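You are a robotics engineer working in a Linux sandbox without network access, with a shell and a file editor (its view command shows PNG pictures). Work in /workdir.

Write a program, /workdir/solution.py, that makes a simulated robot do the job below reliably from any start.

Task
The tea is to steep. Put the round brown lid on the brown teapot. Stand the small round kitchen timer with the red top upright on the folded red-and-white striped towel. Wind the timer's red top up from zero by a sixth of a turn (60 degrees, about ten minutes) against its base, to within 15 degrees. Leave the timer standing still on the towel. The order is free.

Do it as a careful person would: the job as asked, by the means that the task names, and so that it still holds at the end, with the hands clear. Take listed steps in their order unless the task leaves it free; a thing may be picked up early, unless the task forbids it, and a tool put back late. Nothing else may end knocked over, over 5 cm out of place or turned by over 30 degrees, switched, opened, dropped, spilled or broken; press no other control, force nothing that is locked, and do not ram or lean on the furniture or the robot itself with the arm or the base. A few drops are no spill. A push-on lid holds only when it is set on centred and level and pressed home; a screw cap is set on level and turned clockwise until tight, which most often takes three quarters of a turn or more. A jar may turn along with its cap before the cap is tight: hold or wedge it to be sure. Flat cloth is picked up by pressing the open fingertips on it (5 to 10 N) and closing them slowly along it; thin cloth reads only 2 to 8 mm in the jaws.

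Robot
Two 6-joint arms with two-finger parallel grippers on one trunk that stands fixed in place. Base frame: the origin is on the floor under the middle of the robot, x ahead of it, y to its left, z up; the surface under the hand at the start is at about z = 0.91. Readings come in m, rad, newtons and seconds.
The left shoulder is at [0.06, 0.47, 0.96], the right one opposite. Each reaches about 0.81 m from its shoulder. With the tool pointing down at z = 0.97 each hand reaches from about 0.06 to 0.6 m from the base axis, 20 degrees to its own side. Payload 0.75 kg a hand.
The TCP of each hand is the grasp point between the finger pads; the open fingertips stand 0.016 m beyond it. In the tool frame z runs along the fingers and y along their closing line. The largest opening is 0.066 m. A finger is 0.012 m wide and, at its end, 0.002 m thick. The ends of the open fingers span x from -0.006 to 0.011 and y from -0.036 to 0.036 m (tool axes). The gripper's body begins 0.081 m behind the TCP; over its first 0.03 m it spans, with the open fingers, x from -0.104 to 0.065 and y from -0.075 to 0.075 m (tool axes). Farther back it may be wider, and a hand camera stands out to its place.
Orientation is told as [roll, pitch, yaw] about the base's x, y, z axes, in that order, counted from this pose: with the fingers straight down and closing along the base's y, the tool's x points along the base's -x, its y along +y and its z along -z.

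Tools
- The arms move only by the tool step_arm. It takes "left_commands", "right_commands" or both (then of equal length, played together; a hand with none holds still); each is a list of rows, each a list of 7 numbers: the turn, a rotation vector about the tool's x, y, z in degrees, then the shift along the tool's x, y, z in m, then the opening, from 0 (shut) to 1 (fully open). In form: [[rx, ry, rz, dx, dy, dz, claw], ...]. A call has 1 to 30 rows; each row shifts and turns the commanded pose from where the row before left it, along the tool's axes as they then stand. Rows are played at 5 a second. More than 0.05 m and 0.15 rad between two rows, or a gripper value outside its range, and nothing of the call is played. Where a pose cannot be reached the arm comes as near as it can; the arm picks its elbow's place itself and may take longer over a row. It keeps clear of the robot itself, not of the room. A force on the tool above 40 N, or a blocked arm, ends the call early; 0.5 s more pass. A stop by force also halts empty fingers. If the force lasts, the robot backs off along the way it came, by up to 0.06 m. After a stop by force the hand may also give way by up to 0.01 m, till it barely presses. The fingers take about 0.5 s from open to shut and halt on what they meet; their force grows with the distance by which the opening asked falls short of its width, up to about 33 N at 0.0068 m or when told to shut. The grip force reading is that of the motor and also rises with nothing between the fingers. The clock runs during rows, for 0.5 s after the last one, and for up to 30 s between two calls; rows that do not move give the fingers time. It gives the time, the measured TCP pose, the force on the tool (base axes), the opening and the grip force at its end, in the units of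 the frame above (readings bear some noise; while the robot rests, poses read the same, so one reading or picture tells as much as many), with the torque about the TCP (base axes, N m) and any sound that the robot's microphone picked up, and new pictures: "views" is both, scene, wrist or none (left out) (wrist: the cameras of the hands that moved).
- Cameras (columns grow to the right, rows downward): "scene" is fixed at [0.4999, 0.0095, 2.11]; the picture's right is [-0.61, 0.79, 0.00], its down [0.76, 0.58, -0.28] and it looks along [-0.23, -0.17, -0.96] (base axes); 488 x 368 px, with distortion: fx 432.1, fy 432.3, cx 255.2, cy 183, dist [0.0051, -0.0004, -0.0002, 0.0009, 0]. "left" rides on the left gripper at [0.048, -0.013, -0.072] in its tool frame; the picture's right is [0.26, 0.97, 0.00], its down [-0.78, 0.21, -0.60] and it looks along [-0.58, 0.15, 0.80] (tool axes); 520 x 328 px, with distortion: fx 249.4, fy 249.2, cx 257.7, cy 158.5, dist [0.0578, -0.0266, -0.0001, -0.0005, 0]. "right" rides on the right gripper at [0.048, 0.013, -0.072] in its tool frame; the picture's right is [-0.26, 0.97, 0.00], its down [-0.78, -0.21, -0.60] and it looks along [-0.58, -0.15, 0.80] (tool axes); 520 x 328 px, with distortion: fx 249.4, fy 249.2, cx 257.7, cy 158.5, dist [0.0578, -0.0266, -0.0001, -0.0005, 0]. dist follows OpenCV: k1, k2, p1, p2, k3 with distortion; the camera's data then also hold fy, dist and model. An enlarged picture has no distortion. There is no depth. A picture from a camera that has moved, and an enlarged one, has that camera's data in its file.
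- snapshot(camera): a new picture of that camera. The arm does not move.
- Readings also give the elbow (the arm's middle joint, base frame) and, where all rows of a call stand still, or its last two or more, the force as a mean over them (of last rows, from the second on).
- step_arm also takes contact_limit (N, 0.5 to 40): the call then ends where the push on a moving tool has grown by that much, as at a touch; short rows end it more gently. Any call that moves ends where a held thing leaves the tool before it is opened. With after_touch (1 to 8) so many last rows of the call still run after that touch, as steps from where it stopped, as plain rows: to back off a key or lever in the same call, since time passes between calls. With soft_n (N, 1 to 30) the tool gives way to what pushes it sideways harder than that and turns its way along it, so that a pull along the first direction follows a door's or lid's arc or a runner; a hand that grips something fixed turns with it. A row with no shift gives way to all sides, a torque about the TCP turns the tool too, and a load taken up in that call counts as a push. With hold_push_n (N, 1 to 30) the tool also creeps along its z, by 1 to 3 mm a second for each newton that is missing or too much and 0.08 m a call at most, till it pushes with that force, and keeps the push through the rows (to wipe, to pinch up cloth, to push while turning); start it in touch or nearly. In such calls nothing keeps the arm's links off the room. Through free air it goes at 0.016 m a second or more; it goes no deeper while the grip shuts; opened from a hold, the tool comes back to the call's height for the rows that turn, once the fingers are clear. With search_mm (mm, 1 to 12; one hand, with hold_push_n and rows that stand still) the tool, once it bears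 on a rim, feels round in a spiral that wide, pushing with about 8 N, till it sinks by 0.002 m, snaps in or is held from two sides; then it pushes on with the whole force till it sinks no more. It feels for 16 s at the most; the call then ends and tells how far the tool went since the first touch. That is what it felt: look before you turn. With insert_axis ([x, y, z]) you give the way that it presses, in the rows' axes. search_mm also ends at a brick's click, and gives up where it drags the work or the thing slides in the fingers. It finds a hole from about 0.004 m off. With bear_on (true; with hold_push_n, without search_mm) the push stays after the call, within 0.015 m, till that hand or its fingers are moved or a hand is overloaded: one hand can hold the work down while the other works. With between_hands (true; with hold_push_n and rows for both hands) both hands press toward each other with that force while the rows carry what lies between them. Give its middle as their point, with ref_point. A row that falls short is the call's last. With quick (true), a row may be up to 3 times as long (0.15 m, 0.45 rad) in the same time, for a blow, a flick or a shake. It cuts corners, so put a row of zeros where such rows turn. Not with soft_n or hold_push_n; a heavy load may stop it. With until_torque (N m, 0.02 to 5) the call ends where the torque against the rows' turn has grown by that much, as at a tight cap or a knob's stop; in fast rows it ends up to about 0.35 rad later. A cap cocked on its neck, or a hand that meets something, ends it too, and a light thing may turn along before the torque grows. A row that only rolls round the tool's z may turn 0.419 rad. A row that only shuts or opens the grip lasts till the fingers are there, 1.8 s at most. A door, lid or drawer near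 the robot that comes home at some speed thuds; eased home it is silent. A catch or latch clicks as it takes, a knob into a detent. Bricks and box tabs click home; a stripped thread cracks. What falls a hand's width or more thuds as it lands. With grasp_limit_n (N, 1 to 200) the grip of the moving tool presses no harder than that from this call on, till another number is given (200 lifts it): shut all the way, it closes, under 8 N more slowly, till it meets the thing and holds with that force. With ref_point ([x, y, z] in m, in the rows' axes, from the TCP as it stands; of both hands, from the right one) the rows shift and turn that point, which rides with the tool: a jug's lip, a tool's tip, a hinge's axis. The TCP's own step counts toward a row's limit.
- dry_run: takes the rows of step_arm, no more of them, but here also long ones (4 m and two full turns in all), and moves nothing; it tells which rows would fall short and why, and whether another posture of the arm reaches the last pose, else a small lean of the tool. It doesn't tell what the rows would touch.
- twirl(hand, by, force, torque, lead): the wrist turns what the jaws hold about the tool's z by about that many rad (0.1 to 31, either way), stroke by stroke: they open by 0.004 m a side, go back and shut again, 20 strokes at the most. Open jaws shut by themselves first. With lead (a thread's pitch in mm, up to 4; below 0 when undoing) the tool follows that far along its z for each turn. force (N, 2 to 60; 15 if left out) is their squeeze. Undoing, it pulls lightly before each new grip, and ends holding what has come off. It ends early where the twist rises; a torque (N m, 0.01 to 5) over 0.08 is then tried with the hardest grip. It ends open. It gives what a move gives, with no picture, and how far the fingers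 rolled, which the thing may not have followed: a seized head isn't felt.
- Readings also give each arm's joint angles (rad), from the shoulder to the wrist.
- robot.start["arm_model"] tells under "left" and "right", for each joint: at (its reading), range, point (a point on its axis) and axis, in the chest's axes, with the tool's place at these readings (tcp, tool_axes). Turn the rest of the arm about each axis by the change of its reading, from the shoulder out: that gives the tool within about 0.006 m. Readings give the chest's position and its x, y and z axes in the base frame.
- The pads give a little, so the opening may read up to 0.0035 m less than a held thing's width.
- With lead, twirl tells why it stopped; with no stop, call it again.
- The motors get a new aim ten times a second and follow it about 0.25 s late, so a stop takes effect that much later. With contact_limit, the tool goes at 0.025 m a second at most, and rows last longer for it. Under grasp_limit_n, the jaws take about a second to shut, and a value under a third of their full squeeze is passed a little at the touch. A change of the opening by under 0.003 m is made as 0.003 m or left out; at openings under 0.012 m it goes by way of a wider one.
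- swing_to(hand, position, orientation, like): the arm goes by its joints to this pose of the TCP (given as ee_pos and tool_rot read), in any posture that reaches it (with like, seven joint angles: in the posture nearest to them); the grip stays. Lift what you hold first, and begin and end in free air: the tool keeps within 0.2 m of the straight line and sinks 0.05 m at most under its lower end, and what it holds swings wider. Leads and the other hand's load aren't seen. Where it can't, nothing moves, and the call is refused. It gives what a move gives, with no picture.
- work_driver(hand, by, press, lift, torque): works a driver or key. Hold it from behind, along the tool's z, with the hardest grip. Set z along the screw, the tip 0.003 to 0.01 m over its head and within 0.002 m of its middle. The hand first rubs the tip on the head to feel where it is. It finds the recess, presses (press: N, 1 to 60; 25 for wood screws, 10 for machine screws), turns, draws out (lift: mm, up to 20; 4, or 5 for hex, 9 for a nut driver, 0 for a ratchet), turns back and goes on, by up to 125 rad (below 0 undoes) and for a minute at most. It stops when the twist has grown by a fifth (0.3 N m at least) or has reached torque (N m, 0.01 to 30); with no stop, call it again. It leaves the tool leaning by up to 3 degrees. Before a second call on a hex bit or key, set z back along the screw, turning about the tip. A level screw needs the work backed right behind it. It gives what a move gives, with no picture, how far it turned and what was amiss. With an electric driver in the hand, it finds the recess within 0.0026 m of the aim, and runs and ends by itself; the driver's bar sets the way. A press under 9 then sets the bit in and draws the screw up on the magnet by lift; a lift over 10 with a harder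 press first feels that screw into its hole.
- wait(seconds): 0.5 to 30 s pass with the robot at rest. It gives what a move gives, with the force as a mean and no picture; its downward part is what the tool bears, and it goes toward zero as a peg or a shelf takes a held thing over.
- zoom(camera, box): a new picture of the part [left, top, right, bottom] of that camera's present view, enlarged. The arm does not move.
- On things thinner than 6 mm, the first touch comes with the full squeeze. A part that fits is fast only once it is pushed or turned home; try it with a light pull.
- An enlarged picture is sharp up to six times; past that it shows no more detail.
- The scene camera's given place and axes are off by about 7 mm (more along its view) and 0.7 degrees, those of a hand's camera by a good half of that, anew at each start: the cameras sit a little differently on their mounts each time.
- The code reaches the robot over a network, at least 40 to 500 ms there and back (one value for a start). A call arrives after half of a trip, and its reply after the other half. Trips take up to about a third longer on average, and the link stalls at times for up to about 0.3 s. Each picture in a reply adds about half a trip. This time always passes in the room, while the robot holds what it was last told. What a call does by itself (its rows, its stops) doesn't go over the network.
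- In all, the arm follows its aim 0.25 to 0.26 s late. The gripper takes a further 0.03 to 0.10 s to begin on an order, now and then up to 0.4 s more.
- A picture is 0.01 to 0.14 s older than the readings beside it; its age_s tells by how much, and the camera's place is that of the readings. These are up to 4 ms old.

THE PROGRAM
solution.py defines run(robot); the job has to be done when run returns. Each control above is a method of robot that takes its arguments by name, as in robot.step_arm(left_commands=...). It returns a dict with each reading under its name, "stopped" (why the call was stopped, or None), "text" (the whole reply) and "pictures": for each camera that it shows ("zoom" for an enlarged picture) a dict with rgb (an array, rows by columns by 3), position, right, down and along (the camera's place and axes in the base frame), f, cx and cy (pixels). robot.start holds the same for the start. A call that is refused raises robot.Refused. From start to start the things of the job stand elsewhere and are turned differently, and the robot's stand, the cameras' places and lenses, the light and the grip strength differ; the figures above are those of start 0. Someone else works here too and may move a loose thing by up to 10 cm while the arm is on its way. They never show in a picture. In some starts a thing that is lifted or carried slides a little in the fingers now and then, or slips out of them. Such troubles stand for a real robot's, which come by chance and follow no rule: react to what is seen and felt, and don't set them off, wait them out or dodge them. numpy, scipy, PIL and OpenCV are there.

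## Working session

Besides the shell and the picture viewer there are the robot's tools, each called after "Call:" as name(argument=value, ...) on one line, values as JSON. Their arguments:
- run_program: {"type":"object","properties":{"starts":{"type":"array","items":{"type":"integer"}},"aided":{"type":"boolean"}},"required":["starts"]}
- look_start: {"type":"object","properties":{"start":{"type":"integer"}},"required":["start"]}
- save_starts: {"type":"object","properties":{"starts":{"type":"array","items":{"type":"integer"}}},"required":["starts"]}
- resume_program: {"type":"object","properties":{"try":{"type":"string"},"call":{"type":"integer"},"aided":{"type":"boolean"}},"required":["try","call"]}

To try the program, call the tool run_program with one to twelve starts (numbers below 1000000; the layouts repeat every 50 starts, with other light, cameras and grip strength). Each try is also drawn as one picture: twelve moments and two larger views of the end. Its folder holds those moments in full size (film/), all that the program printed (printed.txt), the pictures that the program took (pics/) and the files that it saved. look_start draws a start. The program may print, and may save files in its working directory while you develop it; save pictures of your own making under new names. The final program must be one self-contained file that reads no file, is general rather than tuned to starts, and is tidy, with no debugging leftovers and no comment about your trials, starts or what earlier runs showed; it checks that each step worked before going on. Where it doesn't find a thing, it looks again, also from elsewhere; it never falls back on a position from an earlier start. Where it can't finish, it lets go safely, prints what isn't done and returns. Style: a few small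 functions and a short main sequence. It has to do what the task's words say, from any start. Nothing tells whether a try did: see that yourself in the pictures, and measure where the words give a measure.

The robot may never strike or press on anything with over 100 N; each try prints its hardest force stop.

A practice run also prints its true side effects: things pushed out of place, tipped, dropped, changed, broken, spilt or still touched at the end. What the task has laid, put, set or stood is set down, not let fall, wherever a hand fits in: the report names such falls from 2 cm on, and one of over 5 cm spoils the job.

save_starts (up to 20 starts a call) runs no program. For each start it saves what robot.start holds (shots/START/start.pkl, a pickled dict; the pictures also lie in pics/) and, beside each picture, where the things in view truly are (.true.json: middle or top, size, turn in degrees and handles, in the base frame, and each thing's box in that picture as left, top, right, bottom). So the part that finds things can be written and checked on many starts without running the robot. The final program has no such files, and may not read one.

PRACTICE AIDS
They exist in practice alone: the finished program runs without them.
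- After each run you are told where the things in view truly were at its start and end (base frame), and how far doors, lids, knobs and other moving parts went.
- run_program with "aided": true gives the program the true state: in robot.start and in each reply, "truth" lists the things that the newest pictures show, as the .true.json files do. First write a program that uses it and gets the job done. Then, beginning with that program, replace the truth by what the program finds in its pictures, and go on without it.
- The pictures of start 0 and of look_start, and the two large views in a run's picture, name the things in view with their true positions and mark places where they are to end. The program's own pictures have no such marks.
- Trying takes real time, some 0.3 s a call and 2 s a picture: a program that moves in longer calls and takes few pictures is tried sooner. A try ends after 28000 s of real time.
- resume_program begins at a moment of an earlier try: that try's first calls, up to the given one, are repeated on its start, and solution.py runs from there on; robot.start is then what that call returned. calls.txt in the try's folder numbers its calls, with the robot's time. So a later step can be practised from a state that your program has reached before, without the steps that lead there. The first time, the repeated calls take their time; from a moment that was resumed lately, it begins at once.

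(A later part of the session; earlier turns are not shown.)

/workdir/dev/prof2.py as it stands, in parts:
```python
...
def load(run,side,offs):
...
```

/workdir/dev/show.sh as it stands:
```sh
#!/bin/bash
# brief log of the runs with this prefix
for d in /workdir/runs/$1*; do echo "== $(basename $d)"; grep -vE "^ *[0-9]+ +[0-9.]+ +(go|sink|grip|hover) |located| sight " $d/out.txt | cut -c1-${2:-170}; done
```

Call:
run_program(starts=[2,3,4,5,6,8,9,11,12,13,14,15], aided=true)

```text
start 2: the program ran to its end; ended at 119 s after 87 calls; force stops 0; side effects: none; picture: runs/017_start2/film.png
truly, at the start (base frame, m): teapot lid middle [0.36, -0.214, 0.93], turned -57.0 degrees; teapot middle [0.62, -0.194, 0.969], turned 90.0 degrees; kitchen timer middle [0.403, 0.25, 0.927], turned -177.0 degrees; folded tea towel middle [0.341, 0.035, 0.918], turned 122.0 degrees; dial middle [0.403, 0.25, 0.958], turned to 0.0 degrees (shut 0.0, open 355.0); measuring jug middle [0.575, 0.285, 0.982], turned -130.0 degrees
truly, at the end (base frame, m): teapot lid middle [0.622, -0.191, 1.039], turned -74.0 degrees; teapot middle [0.62, -0.194, 0.969], turned 90.0 degrees; kitchen timer middle [0.334, 0.039, 0.944], turned 158.0 degrees; folded tea towel middle [0.341, 0.035, 0.918], turned 122.0 degrees; dial middle [0.334, 0.039, 0.974], turned to 65.2 degrees (shut 0.0, open 355.0); mug middle [0.4, 0.581, 0.965], turned -90.0 degrees; measuring jug middle [0.575, 0.285, 0.982], turned -130.0 degrees
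truly, parts that move: dial turns from 0 (shut) to 355 (open) degrees: 0 at the start, 0 to 68 on the way, 65.2 at the end; spray bottle trigger turns from 0 (shut) to 20 (open) degrees: -0 at the start, -0 to -0 on the way, -0 at the end; kettle switch turns from 0 (shut) to 14 (open) degrees: 0 at the start, 0 to 0 on the way, 0 at the end; kettle lid turns from 0 (shut) to 82 (open) degrees: -0 at the start, -0 to -0 on the way, -0 at the end

start 3: the program ran to its end; ended at 125 s after 94 calls; force stops 0; side effects: none; picture: runs/017_start3/film.png
truly, at the start (base frame, m): teapot lid middle [0.397, -0.11, 0.93], turned -63.0 degrees; teapot middle [0.62, -0.16, 0.969], turned -109.0 degrees; kitchen timer middle [0.413, 0.343, 0.927], turned -75.0 degrees; folded tea towel middle [0.441, 0.101, 0.918], turned -83.0 degrees; dial middle [0.413, 0.343, 0.958], turned to 0.0 degrees (shut 0.0, open 355.0); measuring jug middle [0.575, 0.335, 0.982], turned -130.0 degrees
truly, at the end (base frame, m): teapot lid middle [0.619, -0.163, 1.039], turned -86.0 degrees; teapot middle [0.62, -0.16, 0.969], turned -109.0 degrees; kitchen timer middle [0.438, 0.104, 0.944], turned -99.0 degrees; folded tea towel middle [0.441, 0.101, 0.918], turned -83.0 degrees; dial middle [0.438, 0.104, 0.974], turned to 62.7 degrees (shut 0.0, open 355.0); mug middle [0.4, 0.631, 0.965], turned -90.0 degrees; measuring jug middle [0.575, 0.335, 0.982], turned -130.0 degrees
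truly, parts that move: dial turns from 0 (shut) to 355 (open) degrees: 0 at the start, 0 to 67.7 on the way, 62.7 at the end; spray bottle trigger turns from 0 (shut) to 20 (open) degrees: -0 at the start, -0 to -0 on the way, -0 at the end; kettle switch turns from 0 (shut) to 14 (open) degrees: 0 at the start, 0 to 0 on the way, 0 at the end; kettle lid turns from 0 (shut) to 82 (open) degrees: -0 at the start, -0 to -0 on the way, -0 at the end

start 4: the program ran to its end; ended at 147 s after 101 calls; force stops 0; side effects: none; picture: runs/017_start4/film.png
truly, at the start (base frame, m): teapot lid middle [0.35, -0.222, 0.93], turned -136.0 degrees; teapot middle [0.62, -0.144, 0.969], turned 90.0 degrees; kitchen timer middle [0.396, 0.323, 0.927], turned -174.0 degrees; folded tea towel middle [0.411, 0.024, 0.918], turned -71.0 degrees; dial middle [0.396, 0.323, 0.958], turned to 0.0 degrees (shut 0.0, open 355.0); measuring jug middle [0.575, 0.335, 0.982], turned -130.0 degrees; cereal bowl middle [0.69, 0.16, 0.944], turned -90.0 degrees
truly, at the end (base frame, m): teapot lid middle [0.621, -0.14, 1.039], turned -156.0 degrees; teapot middle [0.62, -0.144, 0.969], turned 90.0 degrees; kitchen timer middle [0.41, 0.029, 0.944], turned 154.0 degrees; folded tea towel middle [0.411, 0.024, 0.918], turned -71.0 degrees; dial middle [0.41, 0.029, 0.974], turned to 56.8 degrees (shut 0.0, open 355.0); mug middle [0.4, 0.631, 0.965], turned -90.0 degrees; measuring jug middle [0.575, 0.335, 0.982], turned -130.0 degrees
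truly, parts that move: dial turns from 0 (shut) to 355 (open) degrees: 0 at the start, 0 to 64.6 on the way, 56.8 at the end; kettle switch turns from 0 (shut) to 14 (open) degrees: 0 at the start, 0 to 0 on the way, 0 at the end; kettle lid turns from 0 (shut) to 82 (open) degrees: -0 at the start, -0 to -0 on the way, -0 at the end

start 5: the program ran to its end; ended at 153 s after 107 calls; force stops 0; side effects: none; picture: runs/017_start5/film.png
truly, at the start (base frame, m): teapot lid middle [0.384, -0.305, 0.93], turned 80.0 degrees; teapot middle [0.62, -0.194, 0.969], turned 90.0 degrees; kitchen timer middle [0.308, 0.247, 0.927], turned -81.0 degrees; folded tea towel middle [0.363, -0.005, 0.918], turned -110.0 degrees; dial middle [0.308, 0.247, 0.958], turned to 0.0 degrees (shut 0.0, open 355.0); measuring jug middle [0.575, 0.285, 0.982], turned -130.0 degrees
truly, at the end (base frame, m): teapot lid middle [0.62, -0.191, 1.039], turned 76.0 degrees; teapot middle [0.62, -0.194, 0.969], turned 90.0 degrees; kitchen timer middle [0.361, -0.002, 0.944], turned -112.0 degrees; folded tea towel middle [0.363, -0.005, 0.918], turned -110.0 degrees; dial middle [0.361, -0.002, 0.974], turned to 62.5 degrees (shut 0.0, open 355.0); measuring jug middle [0.575, 0.285, 0.982], turned -130.0 degrees
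truly, parts that move: dial turns from 0 (shut) to 355 (open) degrees: 0 at the start, 0 to 66.8 on the way, 62.5 at the end; kettle switch turns from 0 (shut) to 14 (open) degrees: 0 at the start, 0 to 0 on the way, 0 at the end

start 6: the program ran to its end; ended at 1158 s after 765 calls; force stops 0; side effects: none; picture: runs/017_start6/film.png
truly, at the start (base frame, m): teapot lid middle [0.455, -0.229, 0.93], turned 80.0 degrees; teapot middle [0.62, -0.094, 0.969], turned 90.0 degrees; kitchen timer middle [0.391, 0.311, 0.927], turned -68.0 degrees; folded tea towel middle [0.376, 0.042, 0.918], turned -164.0 degrees; dial middle [0.391, 0.311, 0.958], turned to 0.0 degrees (shut 0.0, open 355.0); measuring jug middle [0.575, 0.385, 0.982], turned -130.0 degrees
truly, at the end (base frame, m): teapot lid middle [0.621, -0.091, 1.039], turned 78.0 degrees; teapot middle [0.62, -0.094, 0.969], turned 90.0 degrees; kitchen timer middle [0.376, 0.026, 0.944], turned -121.0 degrees; folded tea towel middle [0.374, 0.039, 0.918], turned -165.0 degrees; dial middle [0.376, 0.026, 0.974], turned to 53.2 degrees (shut 0.0, open 355.0); measuring jug middle [0.575, 0.385, 0.982], turned -130.0 degrees
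truly, parts that move: dial turns from 0 (shut) to 355 (open) degrees: 0 at the start, 0 to 66.5 on the way, 53.2 at the end; kettle switch turns from 0 (shut) to 14 (open) degrees: 0 at the start, 0 to 0 on the way, 0 at the end; wide unit top drawer slides from 0 (shut) to 420 (open) mm: 0 at the start, 0 to 0 on the way, 0 at the end
Not done: the timer does not stand on the towel (the timer does not show on the towel).

start 8: the program ran to its end; ended at 131 s after 96 calls; force stops 0; side effects: none; picture: runs/017_start8/film.png
truly, at the start (base frame, m): teapot lid middle [0.46, -0.29, 0.93], turned 13.0 degrees; teapot middle [0.636, -0.194, 0.969], turned 95.0 degrees; kitchen timer middle [0.259, 0.345, 0.927], turned 91.0 degrees; folded tea towel middle [0.414, 0.055, 0.918], turned -116.0 degrees; dial middle [0.259, 0.345, 0.958], turned to 0.0 degrees (shut 0.0, open 355.0); measuring jug middle [0.575, 0.335, 0.982], turned -130.0 degrees
truly, at the end (base frame, m): teapot lid middle [0.635, -0.189, 1.039], turned 9.0 degrees; teapot middle [0.636, -0.194, 0.969], turned 95.0 degrees; kitchen timer middle [0.412, 0.055, 0.944], turned 69.0 degrees; folded tea towel middle [0.414, 0.055, 0.918], turned -116.0 degrees; dial middle [0.412, 0.055, 0.974], turned to 56.5 degrees (shut 0.0, open 355.0); measuring jug middle [0.575, 0.335, 0.982], turned -130.0 degrees
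truly, parts that move: dial turns from 0 (shut) to 355 (open) degrees: 0 at the start, 0 to 63.6 on the way, 56.5 at the end; kettle switch turns from 0 (shut) to 14 (open) degrees: 0 at the start, 0 to 0 on the way, 0 at the end; wide unit top drawer slides from 0 (shut) to 420 (open) mm: 0 at the start, 0 to 0 on the way, 0 at the end

start 9: the program ran to its end; ended at 129 s after 96 calls; force stops 0; side effects: none; picture: runs/017_start9/film.png
truly, at the start (base frame, m): teapot lid middle [0.48, -0.284, 0.93], turned -19.0 degrees; teapot middle [0.67, -0.194, 0.969], turned 90.0 degrees; kitchen timer middle [0.409, 0.215, 0.927], turned -174.0 degrees; folded tea towel middle [0.378, -0.003, 0.918], turned -132.0 degrees; dial middle [0.409, 0.215, 0.958], turned to 0.0 degrees (shut 0.0, open 355.0); measuring jug middle [0.625, 0.285, 0.982], turned -130.0 degrees
truly, at the end (base frame, m): teapot lid middle [0.67, -0.189, 1.039], turned -44.0 degrees; teapot middle [0.67, -0.194, 0.969], turned 90.0 degrees; kitchen timer middle [0.374, -0.001, 0.944], turned 163.0 degrees; folded tea towel middle [0.378, -0.003, 0.918], turned -132.0 degrees; dial middle [0.374, -0.001, 0.974], turned to 60.9 degrees (shut 0.0, open 355.0)
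truly, parts that move: dial turns from 0 (shut) to 355 (open) degrees: 0 at the start, 0 to 66.6 on the way, 60.9 at the end; wide unit top drawer slides from 0 (shut) to 420 (open) mm: 0 at the start, 0 to 0 on the way, 0 at the end; spray bottle trigger turns from 0 (shut) to 20 (open) degrees: -0 at the start, -0 to -0 on the way, -0 at the end; kettle switch turns from 0 (shut) to 14 (open) degrees: 0 at the start, 0 to 0 on the way, 0 at the end

start 11: the program ran to its end; ended at 1216 s after 721 calls; force stops 0; side effects: none; picture: runs/017_start11/film.png
truly, at the start (base frame, m): teapot lid middle [0.422, -0.356, 0.93], turned 66.0 degrees; teapot middle [0.634, -0.131, 0.969], turned 83.0 degrees; kitchen timer middle [0.344, 0.258, 0.927], turned 168.0 degrees; folded tea towel middle [0.329, -0.034, 0.918], turned 145.0 degrees; dial middle [0.344, 0.258, 0.958], turned to 0.0 degrees (shut 0.0, open 355.0); measuring jug middle [0.575, 0.285, 0.982], turned -130.0 degrees
truly, at the end (base frame, m): teapot lid middle [0.635, -0.127, 1.039], turned 67.0 degrees; teapot middle [0.634, -0.131, 0.969], turned 83.0 degrees; kitchen timer middle [0.382, 0.244, 0.927], turned 125.0 degrees; folded tea towel middle [0.329, -0.035, 0.918], turned 145.0 degrees; dial middle [0.382, 0.244, 0.958], turned to 50.5 degrees (shut 0.0, open 355.0); measuring jug middle [0.575, 0.285, 0.982], turned -130.0 degrees
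truly, parts that move: dial turns from 0 (shut) to 355 (open) degrees: 0 at the start, 0 to 68 on the way, 50.5 at the end; spray bottle trigger turns from 0 (shut) to 20 (open) degrees: -0 at the start, -0 to -0 on the way, -0 at the end; kettle switch turns from 0 (shut) to 14 (open) degrees: 0 at the start, 0 to 0 on the way, 0 at the end; kettle lid turns from 0 (shut) to 82 (open) degrees: -0 at the start, -0 to -0 on the way, -0 at the end
Not done: the timer does not stand on the towel (the timer does not sit down there).

start 12: the program ran to its end; ended at 195 s after 125 calls; force stops 0; side effects: none; picture: runs/017_start12/film.png
truly, at the start (base frame, m): teapot lid middle [0.445, -0.224, 0.93], turned -165.0 degrees; teapot middle [0.612, -0.125, 0.969], turned 80.0 degrees; kitchen timer middle [0.323, 0.299, 0.927], turned 118.0 degrees; folded tea towel middle [0.387, 0.046, 0.918], turned -19.0 degrees; dial middle [0.323, 0.299, 0.958], turned to 0.0 degrees (shut 0.0, open 355.0); measuring jug middle [0.575, 0.335, 0.982], turned -130.0 degrees; cereal bowl middle [0.69, 0.16, 0.944], turned -90.0 degrees
truly, at the end (base frame, m): teapot lid middle [0.612, -0.122, 1.039], turned -167.0 degrees; teapot middle [0.612, -0.125, 0.969], turned 80.0 degrees; kitchen timer middle [0.385, 0.049, 0.944], turned 99.0 degrees; folded tea towel middle [0.387, 0.046, 0.918], turned -19.0 degrees; dial middle [0.385, 0.049, 0.974], turned to 61.0 degrees (shut 0.0, open 355.0); measuring jug middle [0.575, 0.335, 0.982], turned -130.0 degrees
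truly, parts that move: dial turns from 0 (shut) to 355 (open) degrees: 0 at the start, 0 to 67.4 on the way, 61 at the end; spray bottle trigger turns from 0 (shut) to 20 (open) degrees: -0 at the start, -0 to -0 on the way, -0 at the end; kettle switch turns from 0 (shut) to 14 (open) degrees: 0 at the start, 0 to 0 on the way, 0 at the end

start 13: the program ran to its end; ended at 142 s after 107 calls; force stops 0; side effects: none; picture: runs/017_start13/film.png
truly, at the start (base frame, m): teapot lid middle [0.31, -0.17, 0.93], turned -79.0 degrees; teapot middle [0.534, -0.147, 0.969], turned -136.0 degrees; kitchen timer middle [0.366, 0.346, 0.927], turned 126.0 degrees; folded tea towel middle [0.343, 0.134, 0.918], turned 21.0 degrees; dial middle [0.366, 0.346, 0.958], turned to 0.0 degrees (shut 0.0, open 355.0); measuring jug middle [0.575, 0.335, 0.982], turned -130.0 degrees
truly, at the end (base frame, m): teapot lid middle [0.53, -0.149, 1.039], turned -94.0 degrees; teapot middle [0.534, -0.147, 0.969], turned -136.0 degrees; kitchen timer middle [0.34, 0.136, 0.944], turned 90.0 degrees; folded tea towel middle [0.343, 0.134, 0.918], turned 21.0 degrees; dial middle [0.34, 0.136, 0.974], turned to 54.8 degrees (shut 0.0, open 355.0); measuring jug middle [0.575, 0.335, 0.982], turned -130.0 degrees
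truly, parts that move: dial turns from 0 (shut) to 355 (open) degrees: 0 at the start, 0 to 62.6 on the way, 54.8 at the end; wide unit top drawer slides from 0 (shut) to 420 (open) mm: 0 at the start, 0 to 0 on the way, 0 at the end

start 14: the program ran to its end; ended at 238 s after 147 calls; force stops 0; side effects: none; picture: runs/017_start14/film.png
truly, at the start (base frame, m): teapot lid middle [0.419, -0.302, 0.93], turned -126.0 degrees; teapot middle [0.62, -0.144, 0.969], turned 90.0 degrees; kitchen timer middle [0.351, 0.326, 0.927], turned -145.0 degrees; folded tea towel middle [0.393, 0.04, 0.918], turned -134.0 degrees; dial middle [0.351, 0.326, 0.958], turned to 0.0 degrees (shut 0.0, open 355.0); measuring jug middle [0.575, 0.335, 0.982], turned -130.0 degrees
truly, at the end (base frame, m): teapot lid middle [0.62, -0.139, 1.039], turned -137.0 degrees; teapot middle [0.62, -0.143, 0.969], turned 90.0 degrees; kitchen timer middle [0.392, 0.044, 0.944], turned -160.0 degrees; folded tea towel middle [0.393, 0.04, 0.918], turned -134.0 degrees; dial middle [0.392, 0.044, 0.974], turned to 58.2 degrees (shut 0.0, open 355.0); mug middle [0.4, 0.631, 0.965], turned -90.0 degrees; measuring jug middle [0.575, 0.335, 0.982], turned -130.0 degrees
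truly, parts that move: dial turns from 0 (shut) to 355 (open) degrees: 0 at the start, 0 to 67.2 on the way, 58.2 at the end; kettle switch turns from 0 (shut) to 14 (open) degrees: 0 at the start, 0 to 0 on the way, 0 at the end; wide unit top drawer slides from 0 (shut) to 420 (open) mm: 0 at the start, 0 to 0 on the way, 0 at the end

start 15: the program ran to its end; ended at 162 s after 114 calls; force stops 0; side effects: none; picture: runs/017_start15/film.png
truly, at the start (base frame, m): teapot lid middle [0.482, -0.204, 0.93], turned -170.0 degrees; teapot middle [0.635, -0.13, 0.969], turned -85.0 degrees; kitchen timer middle [0.381, 0.218, 0.927], turned 25.0 degrees; folded tea towel middle [0.414, -0.002, 0.918], turned -15.0 degrees; dial middle [0.381, 0.218, 0.958], turned to 0.0 degrees (shut 0.0, open 355.0); measuring jug middle [0.575, 0.335, 0.982], turned -130.0 degrees
truly, at the end (base frame, m): teapot lid middle [0.636, -0.135, 1.039], turned 171.0 degrees; teapot middle [0.635, -0.13, 0.969], turned -85.0 degrees; kitchen timer middle [0.408, 0.004, 0.944], turned 9.0 degrees; folded tea towel middle [0.414, -0.002, 0.918], turned -15.0 degrees; dial middle [0.408, 0.004, 0.974], turned to 57.6 degrees (shut 0.0, open 355.0); mug middle [0.4, 0.631, 0.965], turned -90.0 degrees; measuring jug middle [0.575, 0.335, 0.982], turned -130.0 degrees
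truly, parts that move: dial turns from 0 (shut) to 355 (open) degrees: 0 at the start, 0 to 67 on the way, 57.6 at the end; kettle switch turns from 0 (shut) to 14 (open) degrees: 0 at the start, 0 to 0 on the way, 0 at the end
```

```bash
cd /workdir; dev/show.sh 017_start6 200 | head -70; dev/show.sh 017_start11 200 | head -60
```

```text
== 017_start6
 21  33.3 has_moved False 0.0 teapot:[0.62, -0.094, 0.969] yaw90.0 tilt0 
 24  40.8 held lid share 0.0375 0.3 change [-0.7  1.6  0.4] [ 4.1 -0.7  2.4] foot [32.8  0.2 32.1]
 25  40.8 has_moved False 0.27 teapot:[0.62, -0.094, 0.969] yaw90.0 tilt0 lid-mouth [-4.4  0.6 36. ] tilt 3
 28  44.0 ALIGN believed [-0.1  0.3 13.4] lid-mouth [-2.2  0.3 14. ] tilt 2 lean 0.87
 30  46.0 has_moved False 0.0 teapot:[0.62, -0.094, 0.969] yaw90.0 tilt0 lid-mouth [ 0.3 -1.4  0. ] tilt 0
 35  54.4 covered True 0.9833 1.0746 lid-mouth [ 0.3 -1.4  0. ] tilt 0
 54  84.2 scale [np.float64(198.9), np.float64(60.2)] share 0.875 kitchen timer:[0.393, 0.309, 0.927] yaw-72.0 tilt0 dial:61.4
 57  88.6 scale [np.float64(-161.4), np.float64(60.5)] share 0.7125 kitchen timer:[0.393, 0.309, 0.927] yaw-72.0 tilt0 dial:61.0
 60  92.4 on_towel False kitchen timer:[0.393, 0.309, 0.927] yaw-72.0 tilt0 dial:60.6 folded tea towel:[0.376, 0.042, 0.918] yaw-164.0 tilt0
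 62  97.9 towel [0.381 0.049 0.927] folded tea towel:[0.376, 0.042, 0.918] yaw-164.0 tilt0
 75 116.1 has_moved False 0.0 folded tea towel:[0.376, 0.042, 0.918] yaw-164.0 tilt0 
 78 122.5 held timer share 0.725 0.7375 change [-0.1  0.4 -0. ] [-0.8  1.  -0.4] foot [20.  -0.3 49.2]
 79 122.5 has_moved False 0.81 folded tea towel:[0.376, 0.042, 0.918] yaw-164.0 tilt0 
 83 127.4 has_moved False 0.99 folded tea towel:[0.376, 0.042, 0.918] yaw-164.0 tilt0 
 88 135.9 on_towel False kitchen timer:[0.374, 0.046, 0.944] yaw-101.0 tilt0 dial:56.6 folded tea towel:[0.376, 0.042, 0.918] yaw-164.0 tilt0
 88 135.9 FAILED the timer does not show on the towel
 89 135.9 on_towel False kitchen timer:[0.374, 0.046, 0.944] yaw-101.0 tilt0 dial:56.5 folded tea towel:[0.376, 0.042, 0.918] yaw-164.0 tilt0
 91 140.3 towel None folded tea towel:[0.376, 0.042, 0.918] yaw-164.0 tilt0
 95 146.5 towel None folded tea towel:[0.376, 0.042, 0.918] yaw-164.0 tilt0
 99 154.0 towel [0.387 0.04  0.927] folded tea towel:[0.376, 0.042, 0.918] yaw-164.0 tilt0
103 162.6 towel [0.387 0.04  0.927] folded tea towel:[0.376, 0.042, 0.918] yaw-164.0 tilt0
116 180.2 has_moved False 1.8 folded tea towel:[0.376, 0.042, 0.918] yaw-164.0 tilt0 
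119 184.2 held timer share 0.7125 0.75 change [ 0.1  0.  -0. ] [ 0.5 -0.3  0.3] foot [20.   0.2 49.2]
120 184.2 has_moved False 1.26 folded tea towel:[0.376, 0.042, 0.918] yaw-164.0 tilt0 
124 189.1 has_moved False 1.8 folded tea towel:[0.376, 0.042, 0.918] yaw-164.0 tilt0 
129 197.5 on_towel False kitchen timer:[0.38, 0.038, 0.944] yaw-101.0 tilt0 dial:50.1 folded tea towel:[0.376, 0.042, 0.918] yaw-164.0 tilt0
129 197.5 FAILED the timer does not show on the towel
130 197.5 on_towel False kitchen timer:[0.38, 0.038, 0.944] yaw-101.0 tilt0 dial:50.1 folded tea towel:[0.376, 0.042, 0.918] yaw-164.0 tilt0
133 202.6 towel None folded tea towel:[0.376, 0.042, 0.918] yaw-164.0 tilt0
137 208.6 towel None folded tea towel:[0.376, 0.042, 0.918] yaw-164.0 tilt0
141 216.1 towel [0.387 0.034 0.927] folded tea towel:[0.376, 0.042, 0.918] yaw-164.0 tilt0
150 231.5 scale [np.float64(168.9), None] share 0.5875 kitchen timer:[0.38, 0.038, 0.944] yaw-101.0 tilt0 dial:46.7
153 235.8 scale [np.float64(168.6), np.float64(46.3)] share 0.5875 kitchen timer:[0.38, 0.038, 0.944] yaw-101.0 tilt0 dial:46.3
170 259.6 scale [np.float64(169.3), np.float64(65.5)] share 0.625 kitchen timer:[0.38, 0.038, 0.944] yaw-101.0 tilt0 dial:65.7
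173 263.8 scale [np.float64(169.0), np.float64(65.3)] share 0.6 kitchen timer:[0.38, 0.038, 0.944] yaw-101.0 tilt0 dial:65.3
178 272.0 towel None folded tea towel:[0.376, 0.042, 0.918] yaw-164.0 tilt0
182 278.2 towel None folded tea towel:[0.376, 0.042, 0.918] yaw-164.0 tilt0
186 285.8 towel [0.387 0.031 0.927] folded tea towel:[0.376, 0.042, 0.918] yaw-164.0 tilt0
190 294.4 towel [0.387 0.037 0.927] folded tea towel:[0.376, 0.042, 0.918] yaw-164.0 tilt0
203 312.4 has_moved False 2.61 folded tea towel:[0.375, 0.041, 0.918] yaw-164.0 tilt0 
206 316.6 held timer share 0.75 0.7625 change [ 0.1 -0.1 -0. ] [ 0.4 -1.3  0.1] foot [18.7  0.1 47.7]
207 316.6 has_moved False 2.16 folded tea towel:[0.375, 0.041, 0.918] yaw-164.0 tilt0 
212 322.4 has_moved False 2.52 folded tea towel:[0.375, 0.041, 0.918] yaw-164.0 tilt0 
217 330.8 on_towel False kitchen timer:[0.38, 0.033, 0.944] yaw-106.0 tilt0 dial:61.8 folded tea towel:[0.375, 0.041, 0.918] yaw-164.0 tilt0
217 330.8 FAILED the timer does not show on the towel
218 330.8 on_towel False kitchen timer:[0.38, 0.033, 0.944] yaw-106.0 tilt0 dial:61.7 folded tea towel:[0.375, 0.041, 0.918] yaw-164.0 tilt0
220 335.3 towel None folded tea towel:[0.375, 0.041, 0.918] yaw-164.0 tilt0
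224 341.4 towel None folded tea towel:[0.375, 0.041, 0.918] yaw-164.0 tilt0
228 348.9 towel [0.384 0.031 0.927] folded tea towel:[0.375, 0.041, 0.918] yaw-164.0 tilt0
232 357.4 towel [0.387 0.031 0.927] folded tea towel:[0.375, 0.041, 0.918] yaw-164.0 tilt0
245 375.6 has_moved False 1.53 folded tea towel:[0.375, 0.041, 0.918] yaw-164.0 tilt0 
248 379.8 held timer share 0.7875 0.7875 change [-0.2  0.  -0. ] [1.1 0.8 0.4] foot [22.3  0.  49.5]
249 379.8 has_moved False 1.17 folded tea towel:[0.375, 0.041, 0.918] yaw-164.0 tilt0 
254 385.4 has_moved False 1.62 folded tea towel:[0.375, 0.041, 0.918] yaw-164.0 tilt0 
259 394.0 on_towel False kitchen timer:[0.38, 0.029, 0.944] yaw-108.0 tilt0 dial:58.7 folded tea towel:[0.375, 0.041, 0.918] yaw-164.0 tilt0
259 394.0 FAILED the timer does not show on the towel
260 394.0 on_towel False kitchen timer:[0.38, 0.029, 0.944] yaw-108.0 tilt0 dial:58.7 folded tea towel:[0.375, 0.041, 0.918] yaw-164.0 tilt0
263 398.9 towel None folded tea towel:[0.375, 0.041, 0.918] yaw-164.0 tilt0
267 405.1 towel None folded tea towel:[0.375, 0.041, 0.918] yaw-164.0 tilt0
271 412.7 towel [0.384 0.028 0.927] folded tea towel:[0.375, 0.041, 0.918] yaw-164.0 tilt0
280 428.5 scale [np.float64(162.0), np.float64(55.2)] share 0.625 kitchen timer:[0.38, 0.029, 0.944] yaw-108.0 tilt0 dial:55.3
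283 432.4 scale [np.float64(160.9), np.float64(54.2)] share 0.675 kitchen timer:[0.38, 0.029, 0.944] yaw-108.0 tilt0 dial:54.9
298 454.4 scale [np.float64(161.4), np.float64(65.7)] share 0.6125 kitchen timer:[0.379, 0.027, 0.944] yaw-109.0 tilt0 dial:65.8
301 458.1 scale [np.float64(160.5), np.float64(64.8)] share 0.625 kitchen timer:[0.379, 0.027, 0.944] yaw-109.0 tilt0 dial:65.4
306 466.0 towel None folded tea towel:[0.375, 0.041, 0.918] yaw-164.0 tilt0
310 472.3 towel None folded tea towel:[0.375, 0.041, 0.918] yaw-164.0 tilt0
314 479.9 towel [0.384 0.031 0.927] folded tea towel:[0.375, 0.041, 0.918] yaw-164.0 tilt0
318 488.6 towel [0.387 0.031 0.927] folded tea towel:[0.375, 0.041, 0.918] yaw-164.0 tilt0
331 507.1 has_moved False 1.53 folded tea towel:[0.375, 0.041, 0.918] yaw-164.0 tilt0 
== 017_start11
 20  33.1 has_moved False 0.0 teapot:[0.634, -0.131, 0.969] yaw83.0 tilt0 
 23  41.5 held lid share 0.475 0.45 change [ 0.1 -0.1  0. ] [-0.1 -0.5  0.2] foot [26.8  0.3 30.8]
 24  41.5 has_moved False 0.0 teapot:[0.634, -0.131, 0.969] yaw83.0 tilt0 lid-mouth [-4.   0.1 39. ] tilt 4
 27  45.0 ALIGN believed [-0.4 -1.4 14.3] lid-mouth [-3.6 -1.3 14. ] tilt 1 lean 0.8191
 29  47.0 has_moved False 0.09 teapot:[0.634, -0.131, 0.969] yaw83.0 tilt0 lid-mouth [ 0.4 -0.2  0. ] tilt 0
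 34  55.0 covered True 1.0 1.0874 lid-mouth [ 0.4 -0.2  0. ] tilt 0
 53  86.1 scale [None, None] share 0.875 kitchen timer:[0.345, 0.257, 0.927] yaw169.0 tilt0 dial:67.3
 56  91.9 scale [None, None] share 0.8125 kitchen timer:[0.345, 0.257, 0.927] yaw169.0 tilt0 dial:66.8
 59  96.6 scale [None, None] share 0.9 kitchen timer:[0.345, 0.257, 0.927] yaw169.0 tilt0 dial:66.3
 63 107.8 scale [np.float64(78.6), np.float64(64.5)] share 0.925 kitchen timer:[0.345, 0.257, 0.927] yaw169.0 tilt0 dial:65.2
 66 111.1 scale [np.float64(79.0), np.float64(64.5)] share 0.8875 kitchen timer:[0.345, 0.257, 0.927] yaw169.0 tilt0 dial:64.8
 69 115.1 on_towel False kitchen timer:[0.345, 0.257, 0.927] yaw169.0 tilt0 dial:64.4 folded tea towel:[0.329, -0.034, 0.918] yaw145.0 tilt0
 71 121.3 towel [ 0.33  -0.026  0.927] folded tea towel:[0.329, -0.034, 0.918] yaw145.0 tilt0
 84 140.3 has_moved False 0.0 folded tea towel:[0.329, -0.034, 0.918] yaw145.0 tilt0 
 87 147.1 held timer share 0.8625 0.85 change [0.1 0.2 0. ] [-0.3  0.4  0.1] foot [21.8  0.  50.2]
 88 147.1 has_moved False 0.09 folded tea towel:[0.329, -0.034, 0.918] yaw145.0 tilt0 
 91 151.7 FAILED the timer does not sit down there
 94 157.6 held timer share 0.8375 0.8125 change [ 0.3  0.4 -0. ] [-0.   0.   0.1] foot [21.8  0.  50.4]
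104 172.0 on_towel False kitchen timer:[0.347, 0.255, 0.927] yaw165.0 tilt0 dial:58.3 folded tea towel:[0.329, -0.034, 0.918] yaw145.0 tilt0
106 177.9 towel [ 0.33  -0.026  0.927] folded tea towel:[0.329, -0.034, 0.918] yaw145.0 tilt0
120 197.6 has_moved False 0.0 folded tea towel:[0.329, -0.034, 0.918] yaw145.0 tilt0 
123 204.1 held timer share 0.85 0.85 change [0.1 0.1 0. ] [-0.1 -0.3  0.1] foot [21.4  0.2 49.6]
124 204.1 has_moved False 0.09 folded tea towel:[0.329, -0.034, 0.918] yaw145.0 tilt0 
127 208.8 FAILED the timer does not sit down there
130 214.6 held timer share 0.7875 0.85 change [0.2 0.5 0. ] [-0.1 -0.1  0.3] foot [21.3  0.1 49.9]
140 229.5 on_towel False kitchen timer:[0.349, 0.255, 0.927] yaw161.0 tilt0 dial:50.6 folded tea towel:[0.329, -0.034, 0.918] yaw145.0 tilt0
148 241.2 scale [None, None] share 0.8875 kitchen timer:[0.349, 0.255, 0.927] yaw161.0 tilt0 dial:49.4
151 247.1 scale [None, None] share 0.825 kitchen timer:[0.349, 0.255, 0.927] yaw161.0 tilt0 dial:48.8
154 251.9 scale [None, None] share 0.925 kitchen timer:[0.349, 0.255, 0.927] yaw161.0 tilt0 dial:48.3
158 263.2 scale [np.float64(71.1), np.float64(46.2)] share 0.9 kitchen timer:[0.349, 0.255, 0.927] yaw161.0 tilt0 dial:47.2
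172 286.2 scale [None, None] share 0.9 kitchen timer:[0.351, 0.252, 0.927] yaw158.0 tilt0 dial:63.4
175 292.1 scale [None, None] share 0.825 kitchen timer:[0.351, 0.252, 0.927] yaw158.0 tilt0 dial:62.8
178 296.9 scale [None, None] share 0.9 kitchen timer:[0.351, 0.252, 0.927] yaw158.0 tilt0 dial:62.3
182 308.2 scale [np.float64(67.8), np.float64(60.2)] share 0.9125 kitchen timer:[0.351, 0.252, 0.927] yaw158.0 tilt0 dial:61.2
187 318.6 towel [ 0.33  -0.026  0.927] folded tea towel:[0.329, -0.034, 0.918] yaw145.0 tilt0
200 337.3 has_moved False 0.0 folded tea towel:[0.329, -0.034, 0.918] yaw145.0 tilt0 
203 343.9 held timer share 0.85 0.8375 change [0.1 0.1 0. ] [ 0.1 -0.4 -0.1] foot [20.1 -0.2 50.9]
204 343.9 has_moved False 0.09 folded tea towel:[0.329, -0.034, 0.918] yaw145.0 tilt0 
208 349.9 FAILED the timer does not sit down there
211 355.8 held timer share 0.8 0.85 change [0.2 0.3 0. ] [-0.1 -0.   0.1] foot [20.1 -0.2 51. ]
219 368.6 on_towel False kitchen timer:[0.355, 0.252, 0.927] yaw161.0 tilt0 dial:60.5 folded tea towel:[0.329, -0.034, 0.918] yaw145.0 tilt0
221 374.5 towel [ 0.33  -0.026  0.927] folded tea towel:[0.329, -0.034, 0.918] yaw145.0 tilt0
234 392.8 has_moved False 0.0 folded tea towel:[0.329, -0.034, 0.918] yaw145.0 tilt0 
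237 399.4 held timer share 0.85 0.8625 change [-0.   0.3 -0. ] [-0.3  0.8  0. ] foot [19.8 -0.4 49.1]
238 399.4 has_moved False 0.18 folded tea towel:[0.329, -0.034, 0.918] yaw145.0 tilt0 
241 404.1 FAILED the timer does not sit down there
244 410.0 held timer share 0.8 0.825 change [ 0.4  0.4 -0. ] [-0.1  0.1  0.2] foot [19.7 -0.3 49.2]
253 422.9 on_towel False kitchen timer:[0.358, 0.252, 0.927] yaw159.0 tilt0 dial:55.8 folded tea towel:[0.329, -0.034, 0.918] yaw145.0 tilt0
261 434.3 scale [None, None] share 0.8375 kitchen timer:[0.358, 0.252, 0.927] yaw159.0 tilt0 dial:54.7
264 440.0 scale [None, None] share 0.825 kitchen timer:[0.358, 0.252, 0.927] yaw159.0 tilt0 dial:54.1
267 444.7 scale [None, None] share 0.9125 kitchen timer:[0.358, 0.252, 0.927] yaw159.0 tilt0 dial:53.7
271 455.9 scale [np.float64(69.4), np.float64(52.0)] share 0.9 kitchen timer:[0.358, 0.252, 0.927] yaw159.0 tilt0 dial:52.5
285 479.3 scale [None, None] share 0.8625 kitchen timer:[0.36, 0.253, 0.927] yaw158.0 tilt0 dial:65.1
288 485.2 scale [None, None] share 0.85 kitchen timer:[0.36, 0.253, 0.927] yaw158.0 tilt0 dial:64.5
291 489.9 scale [None, None] share 0.875 kitchen timer:[0.36, 0.253, 0.927] yaw158.0 tilt0 dial:64.1
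295 501.2 scale [np.float64(68.3), np.float64(62.5)] share 0.9 kitchen timer:[0.36, 0.253, 0.927] yaw158.0 tilt0 dial:62.9
300 511.7 towel [ 0.33  -0.026  0.927] folded tea towel:[0.329, -0.034, 0.918] yaw145.0 tilt0
314 531.6 has_moved False 0.0 folded tea towel:[0.329, -0.034, 0.918] yaw145.0 tilt0 
317 538.1 held timer share 0.8375 0.8375 change [ 0.1  0.1 -0. ] [-0.  -0.6 -0.2] foot [21.5  0.2 50.8]
```

```bash
cd /workdir && grep -H FAILED runs/017*/out.txt | grep -v "start6/\|start11/" | cut -c1-170
```

```text
runs/017_start12/out.txt:  7  12.0 FAILED the lid is not where it was
runs/017_start12/out.txt: 28  45.6 FAILED stopped in row 9 (right hand): the held thing left the tool; the commanded pose is now the measured one
runs/017_start13/out.txt:  7   9.6 FAILED the lid is not where it was
runs/017_start14/out.txt: 25  39.7 FAILED stopped in row 5 (right hand): the held thing left the tool; the commanded pose is now the measured one
runs/017_start14/out.txt: 94 152.4 FAILED the timer is not where it was
runs/017_start14/out.txt:113 183.8 FAILED stopped in row 3 (left hand): the held thing left the tool; the commanded pose is now the measured one
runs/017_start15/out.txt: 81 116.2 FAILED stopped in row 1 (left hand): the held thing left the tool; the commanded pose is now the measured one
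runs/017_start5/out.txt: 50  70.8 FAILED the timer is not in the fingers
runs/017_start9/out.txt:  7  11.0 FAILED the lid is not where it was
```

```bash
cd /workdir && sed -n '/^ 70 /,/^ 98 /p' runs/017_start11/out.txt | cut -c1-235; python3 - <<'E'
import pickle,cv2,numpy as np
log,ex=pickle.load(open('runs/017_start6/log.pkl','rb'))
a=log[60][2]['pictures']['scene']['rgb']; b=log[88][2]['pictures']['scene']['rgb']
im=np.hstack([a,b]); cv2.imwrite('pics/t.png',cv2.resize(im[...,::-1],None,fx=1.5,fy=1.5,interpolation=cv2.INTER_CUBIC))
E
```

```text
 70 120.3   go l [0.264 0.083 1.164 0.145 0.000 0.000] miss [-0.8 -1.6 0.8] [0.2 0.0 0.2] lag [2 -0 -18 -0 4 -3] q [1.09 0.27 0.85 0.04 1.88 0.01] F [-9 18 -16] gap 0.066
 71 121.3 towel [ 0.33  -0.026  0.927] folded tea towel:[0.329, -0.034, 0.918] yaw145.0 tilt0
 72 124.1   go l [0.274 0.301 1.125 0.100 0.000 0.000] miss [-0.7 -1.8 0.5] [0.2 -0.3 -0.1] lag [-8 -21 -0 -0 -3 -4] q [0.67 -0.33 1.69 0.04 1.68 0.02] F [9 -8 10] gap 0.066
 73 125.2 sight l timer [1.] raw [0.3469 0.2616 0.9096] -> [0.3466 0.2622 0.9097] [-0.1  0.2] offs [-0.  -0.1  0.6 -1.9 -0.4 -0.6] kitchen timer:[0.345, 0.257, 0.927] yaw169.0 tilt0 dial:63.5
 74 127.2   go l [0.287 0.314 1.045 0.500 0.300 0.000] miss [-1.4 -0.3 1.6] [0.2 0.2 -0.3] lag [-3 -18 9 -0 -19 -6] q [0.60 -0.59 2.22 0.04 1.02 -0.29] F [8 -6 6] gap 0.066
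 75 128.3 sight l timer [1.] raw [0.3437 0.2638 0.9098] -> [0.344  0.2636 0.9098] [ 0.7 -0.4] offs [-0.  -0.2  0.7 -1.9 -0.4 -0.4] kitchen timer:[0.345, 0.257, 0.927] yaw169.0 tilt0 dial:63.2
 76 130.1   go l [0.344 0.264 1.053 0.400 0.000 -0.000] miss [-1.6 -0.3 0.7] [0.2 0.2 0.3] lag [5 5 -18 -0 -1 10] q [0.63 -0.28 1.93 0.04 1.09 0.00] F [-8 7 -8] gap 0.066
 77 131.4   go l [0.314 0.285 1.006 0.400 0.000 -0.000] miss [-0.1 1.0 0.4] [-0.0 0.4 -0.0] lag [-0 -29 9 2 -16 1] q [0.62 -0.37 2.17 0.04 0.95 0.00] F [11 -9 4] gap 0.066
 78 132.4 sight l timer [1.] raw [0.3434 0.2637 0.9108] -> [0.344  0.2636 0.9107] [ 0.4 -0.1] offs [-0.  -0.2  0.7 -2.  -0.5 -0.5] kitchen timer:[0.345, 0.257, 0.927] yaw169.0 tilt0 dial:62.7
 79 134.1   go l [0.344 0.264 1.005 0.400 0.000 -0.000] miss [0.3 0.1 0.6] [0.0 -0.0 0.1] lag [5 2 -16 2 -7 6] q [0.63 -0.25 2.06 0.04 0.93 0.01] F [-10 7 -3] gap 0.066
 80 135.6   sink l [0.343 0.264 0.986 0.400 0.000 -0.000] miss [-0.9 -0.5 -0.9] [0.0 0.1 0.1] lag [3 4 -2 -4 -3 6] q [0.63 -0.23 2.11 0.04 0.86 0.01] F [1 -1 7] gap 0.066
 81 136.8   sink l [0.344 0.264 0.975 0.400 0.000 -0.000] miss [-0.7 0.5 -0.6] [0.0 0.1 -0.2] lag [-3 5 -6 3 -1 2] q [0.63 -0.21 2.14 0.04 0.82 0.01] F [0 -1 8] gap 0.066
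 82 138.1   sink l [0.345 0.263 0.965 0.400 0.000 -0.000] miss [0.6 0.2 0.1] [0.1 0.3 -0.3] lag [5 2 -1 -8 -5 2] q [0.63 -0.20 2.16 0.04 0.79 0.01] F [1 0 8] gap 0.066
 83 140.3   grip l [0.345 0.263 0.965 0.400 0.000 -0.000] miss [0.4 0.2 0.2] [-0.0 0.1 -0.2] lag [4 2 -1 -4 -3 0] q [0.63 -0.20 2.16 0.03 0.79 0.01] F [-2 3 5] gap 0.0608
 84 140.3 has_moved False 0.0 folded tea towel:[0.329, -0.034, 0.918] yaw145.0 tilt0 
 85 142.4   go l [0.345 0.263 1.010 0.398 0.000 -0.000] miss [-1.8 1.1 -1.3] [-0.1 0.5 -0.3] lag [-1 -27 -21 4 0 -1] q [0.62 -0.25 2.05 0.03 0.95 0.01] F [-0 -2 -12] gap 0.0608
 86 146.0   go l [0.330 -0.024 1.010 0.448 0.000 0.000] miss [-2.7 -3.1 -3.9] [0.2 0.5 -0.1] lag [-1 -1 -33 2 9 -3] q [1.08 0.42 1.22 0.04 1.06 0.01] F [-10 18 -9] gap 0.0608
 87 147.1 held timer share 0.8625 0.85 change [0.1 0.2 0. ] [-0.3  0.4  0.1] foot [21.8  0.  50.2]
 87 147.1   hover l [0.330 -0.024 1.010 0.448 0.000 0.000] miss [-1.6 -2.4 23.8] [0.1 0.5 -0.0] lag [-1 -5 -28 4 9 -3] q [1.08 0.43 1.21 0.03 1.06 0.01] F [-10 19 -8] gap 0.0608
 88 147.1 has_moved False 0.09 folded tea towel:[0.329, -0.034, 0.918] yaw145.0 tilt0 
 89 149.2   sink l [0.329 -0.024 1.002 0.437 0.000 0.000] miss [-1.0 0.5 -4.2] [-0.0 0.1 0.0] lag [-3 -10 2 3 -9 -2] q [1.07 0.43 1.21 0.03 1.06 0.01] F [1 -4 5] gap 0.0608
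 90 150.2   sink l [0.329 -0.026 0.994 0.420 0.000 0.000] miss [0.3 -1.0 -0.8] [0.1 -0.6 -0.2] lag [4 -9 -3 -0 -2 3] q [1.07 0.45 1.22 0.04 1.05 0.01] F [1 -3 5] gap 0.0608
 91 151.7   sink l [0.330 -0.027 0.986 0.401 0.000 0.000] miss [1.1 -1.0 12.1] [0.1 -1.2 -0.2] lag [-4 10 0 -5 -4 -5] q [1.07 0.46 1.22 0.04 1.04 0.01] F [-4 3 11] gap 0.0608
 91 151.7 FAILED the timer does not sit down there
 92 153.0   go l [0.330 -0.028 1.010 0.401 0.000 0.000] miss [-0.3 -1.0 -1.6] [-0.1 0.3 0.1] lag [1 -7 -18 6 3 1] q [1.08 0.48 1.11 0.03 1.16 0.01] F [-10 21 -9] gap 0.0608
 93 156.5   go l [0.342 0.265 1.010 0.451 0.000 0.000] miss [0.4 -2.0 -2.0] [0.2 0.3 0.2] lag [-9 -33 3 2 -5 -4] q [0.63 -0.28 2.10 0.04 0.88 0.01] F [12 -9 2] gap 0.0608
 94 157.6 held timer share 0.8375 0.8125 change [ 0.3  0.4 -0. ] [-0.   0.   0.1] foot [21.8  0.  50.4]
 94 157.6   hover l [0.342 0.265 1.010 0.451 0.000 0.000] miss [0.2 -2.0 43.1] [0.2 0.3 0.1] lag [-9 -33 3 2 -5 -5] q [0.63 -0.28 2.10 0.04 0.88 0.01] F [12 -9 -0] gap 0.0608
 95 159.3   sink l [0.341 0.266 0.986 0.445 0.000 0.000] miss [-1.9 1.0 -2.3] [-0.1 0.3 0.5] lag [-3 4 -5 -0 -2 3] q [0.63 -0.26 2.15 0.03 0.81 0.00] F [-0 -3 6] gap 0.0608
 96 160.4   sink l [0.341 0.264 0.985 0.445 0.000 0.000] miss [-0.6 -0.9 -4.0] [-0.2 0.2 -0.3] lag [-2 1 -7 10 -2 -9] q [0.64 -0.26 2.16 0.03 0.80 0.02] F [-0 0 4] gap 0.0608
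 97 161.4   sink l [0.343 0.263 0.980 0.429 0.000 0.000] miss [0.6 -1.2 2.0] [0.3 -0.2 -0.5] lag [-1 4 -5 -0 -4 2] q [0.63 -0.24 2.16 0.04 0.79 0.01] F [1 -2 5] gap 0.0608
 98 162.5   sink l [0.344 0.264 0.976 0.429 0.000 0.000] miss [0.2 0.5 -1.6] [0.0 0.2 0.0] lag [-1 -2 -4 1 -3 -0] q [0.63 -0.23 2.16 0.04 0.79 0.01] F [-2 2 2] gap 0.0608
```

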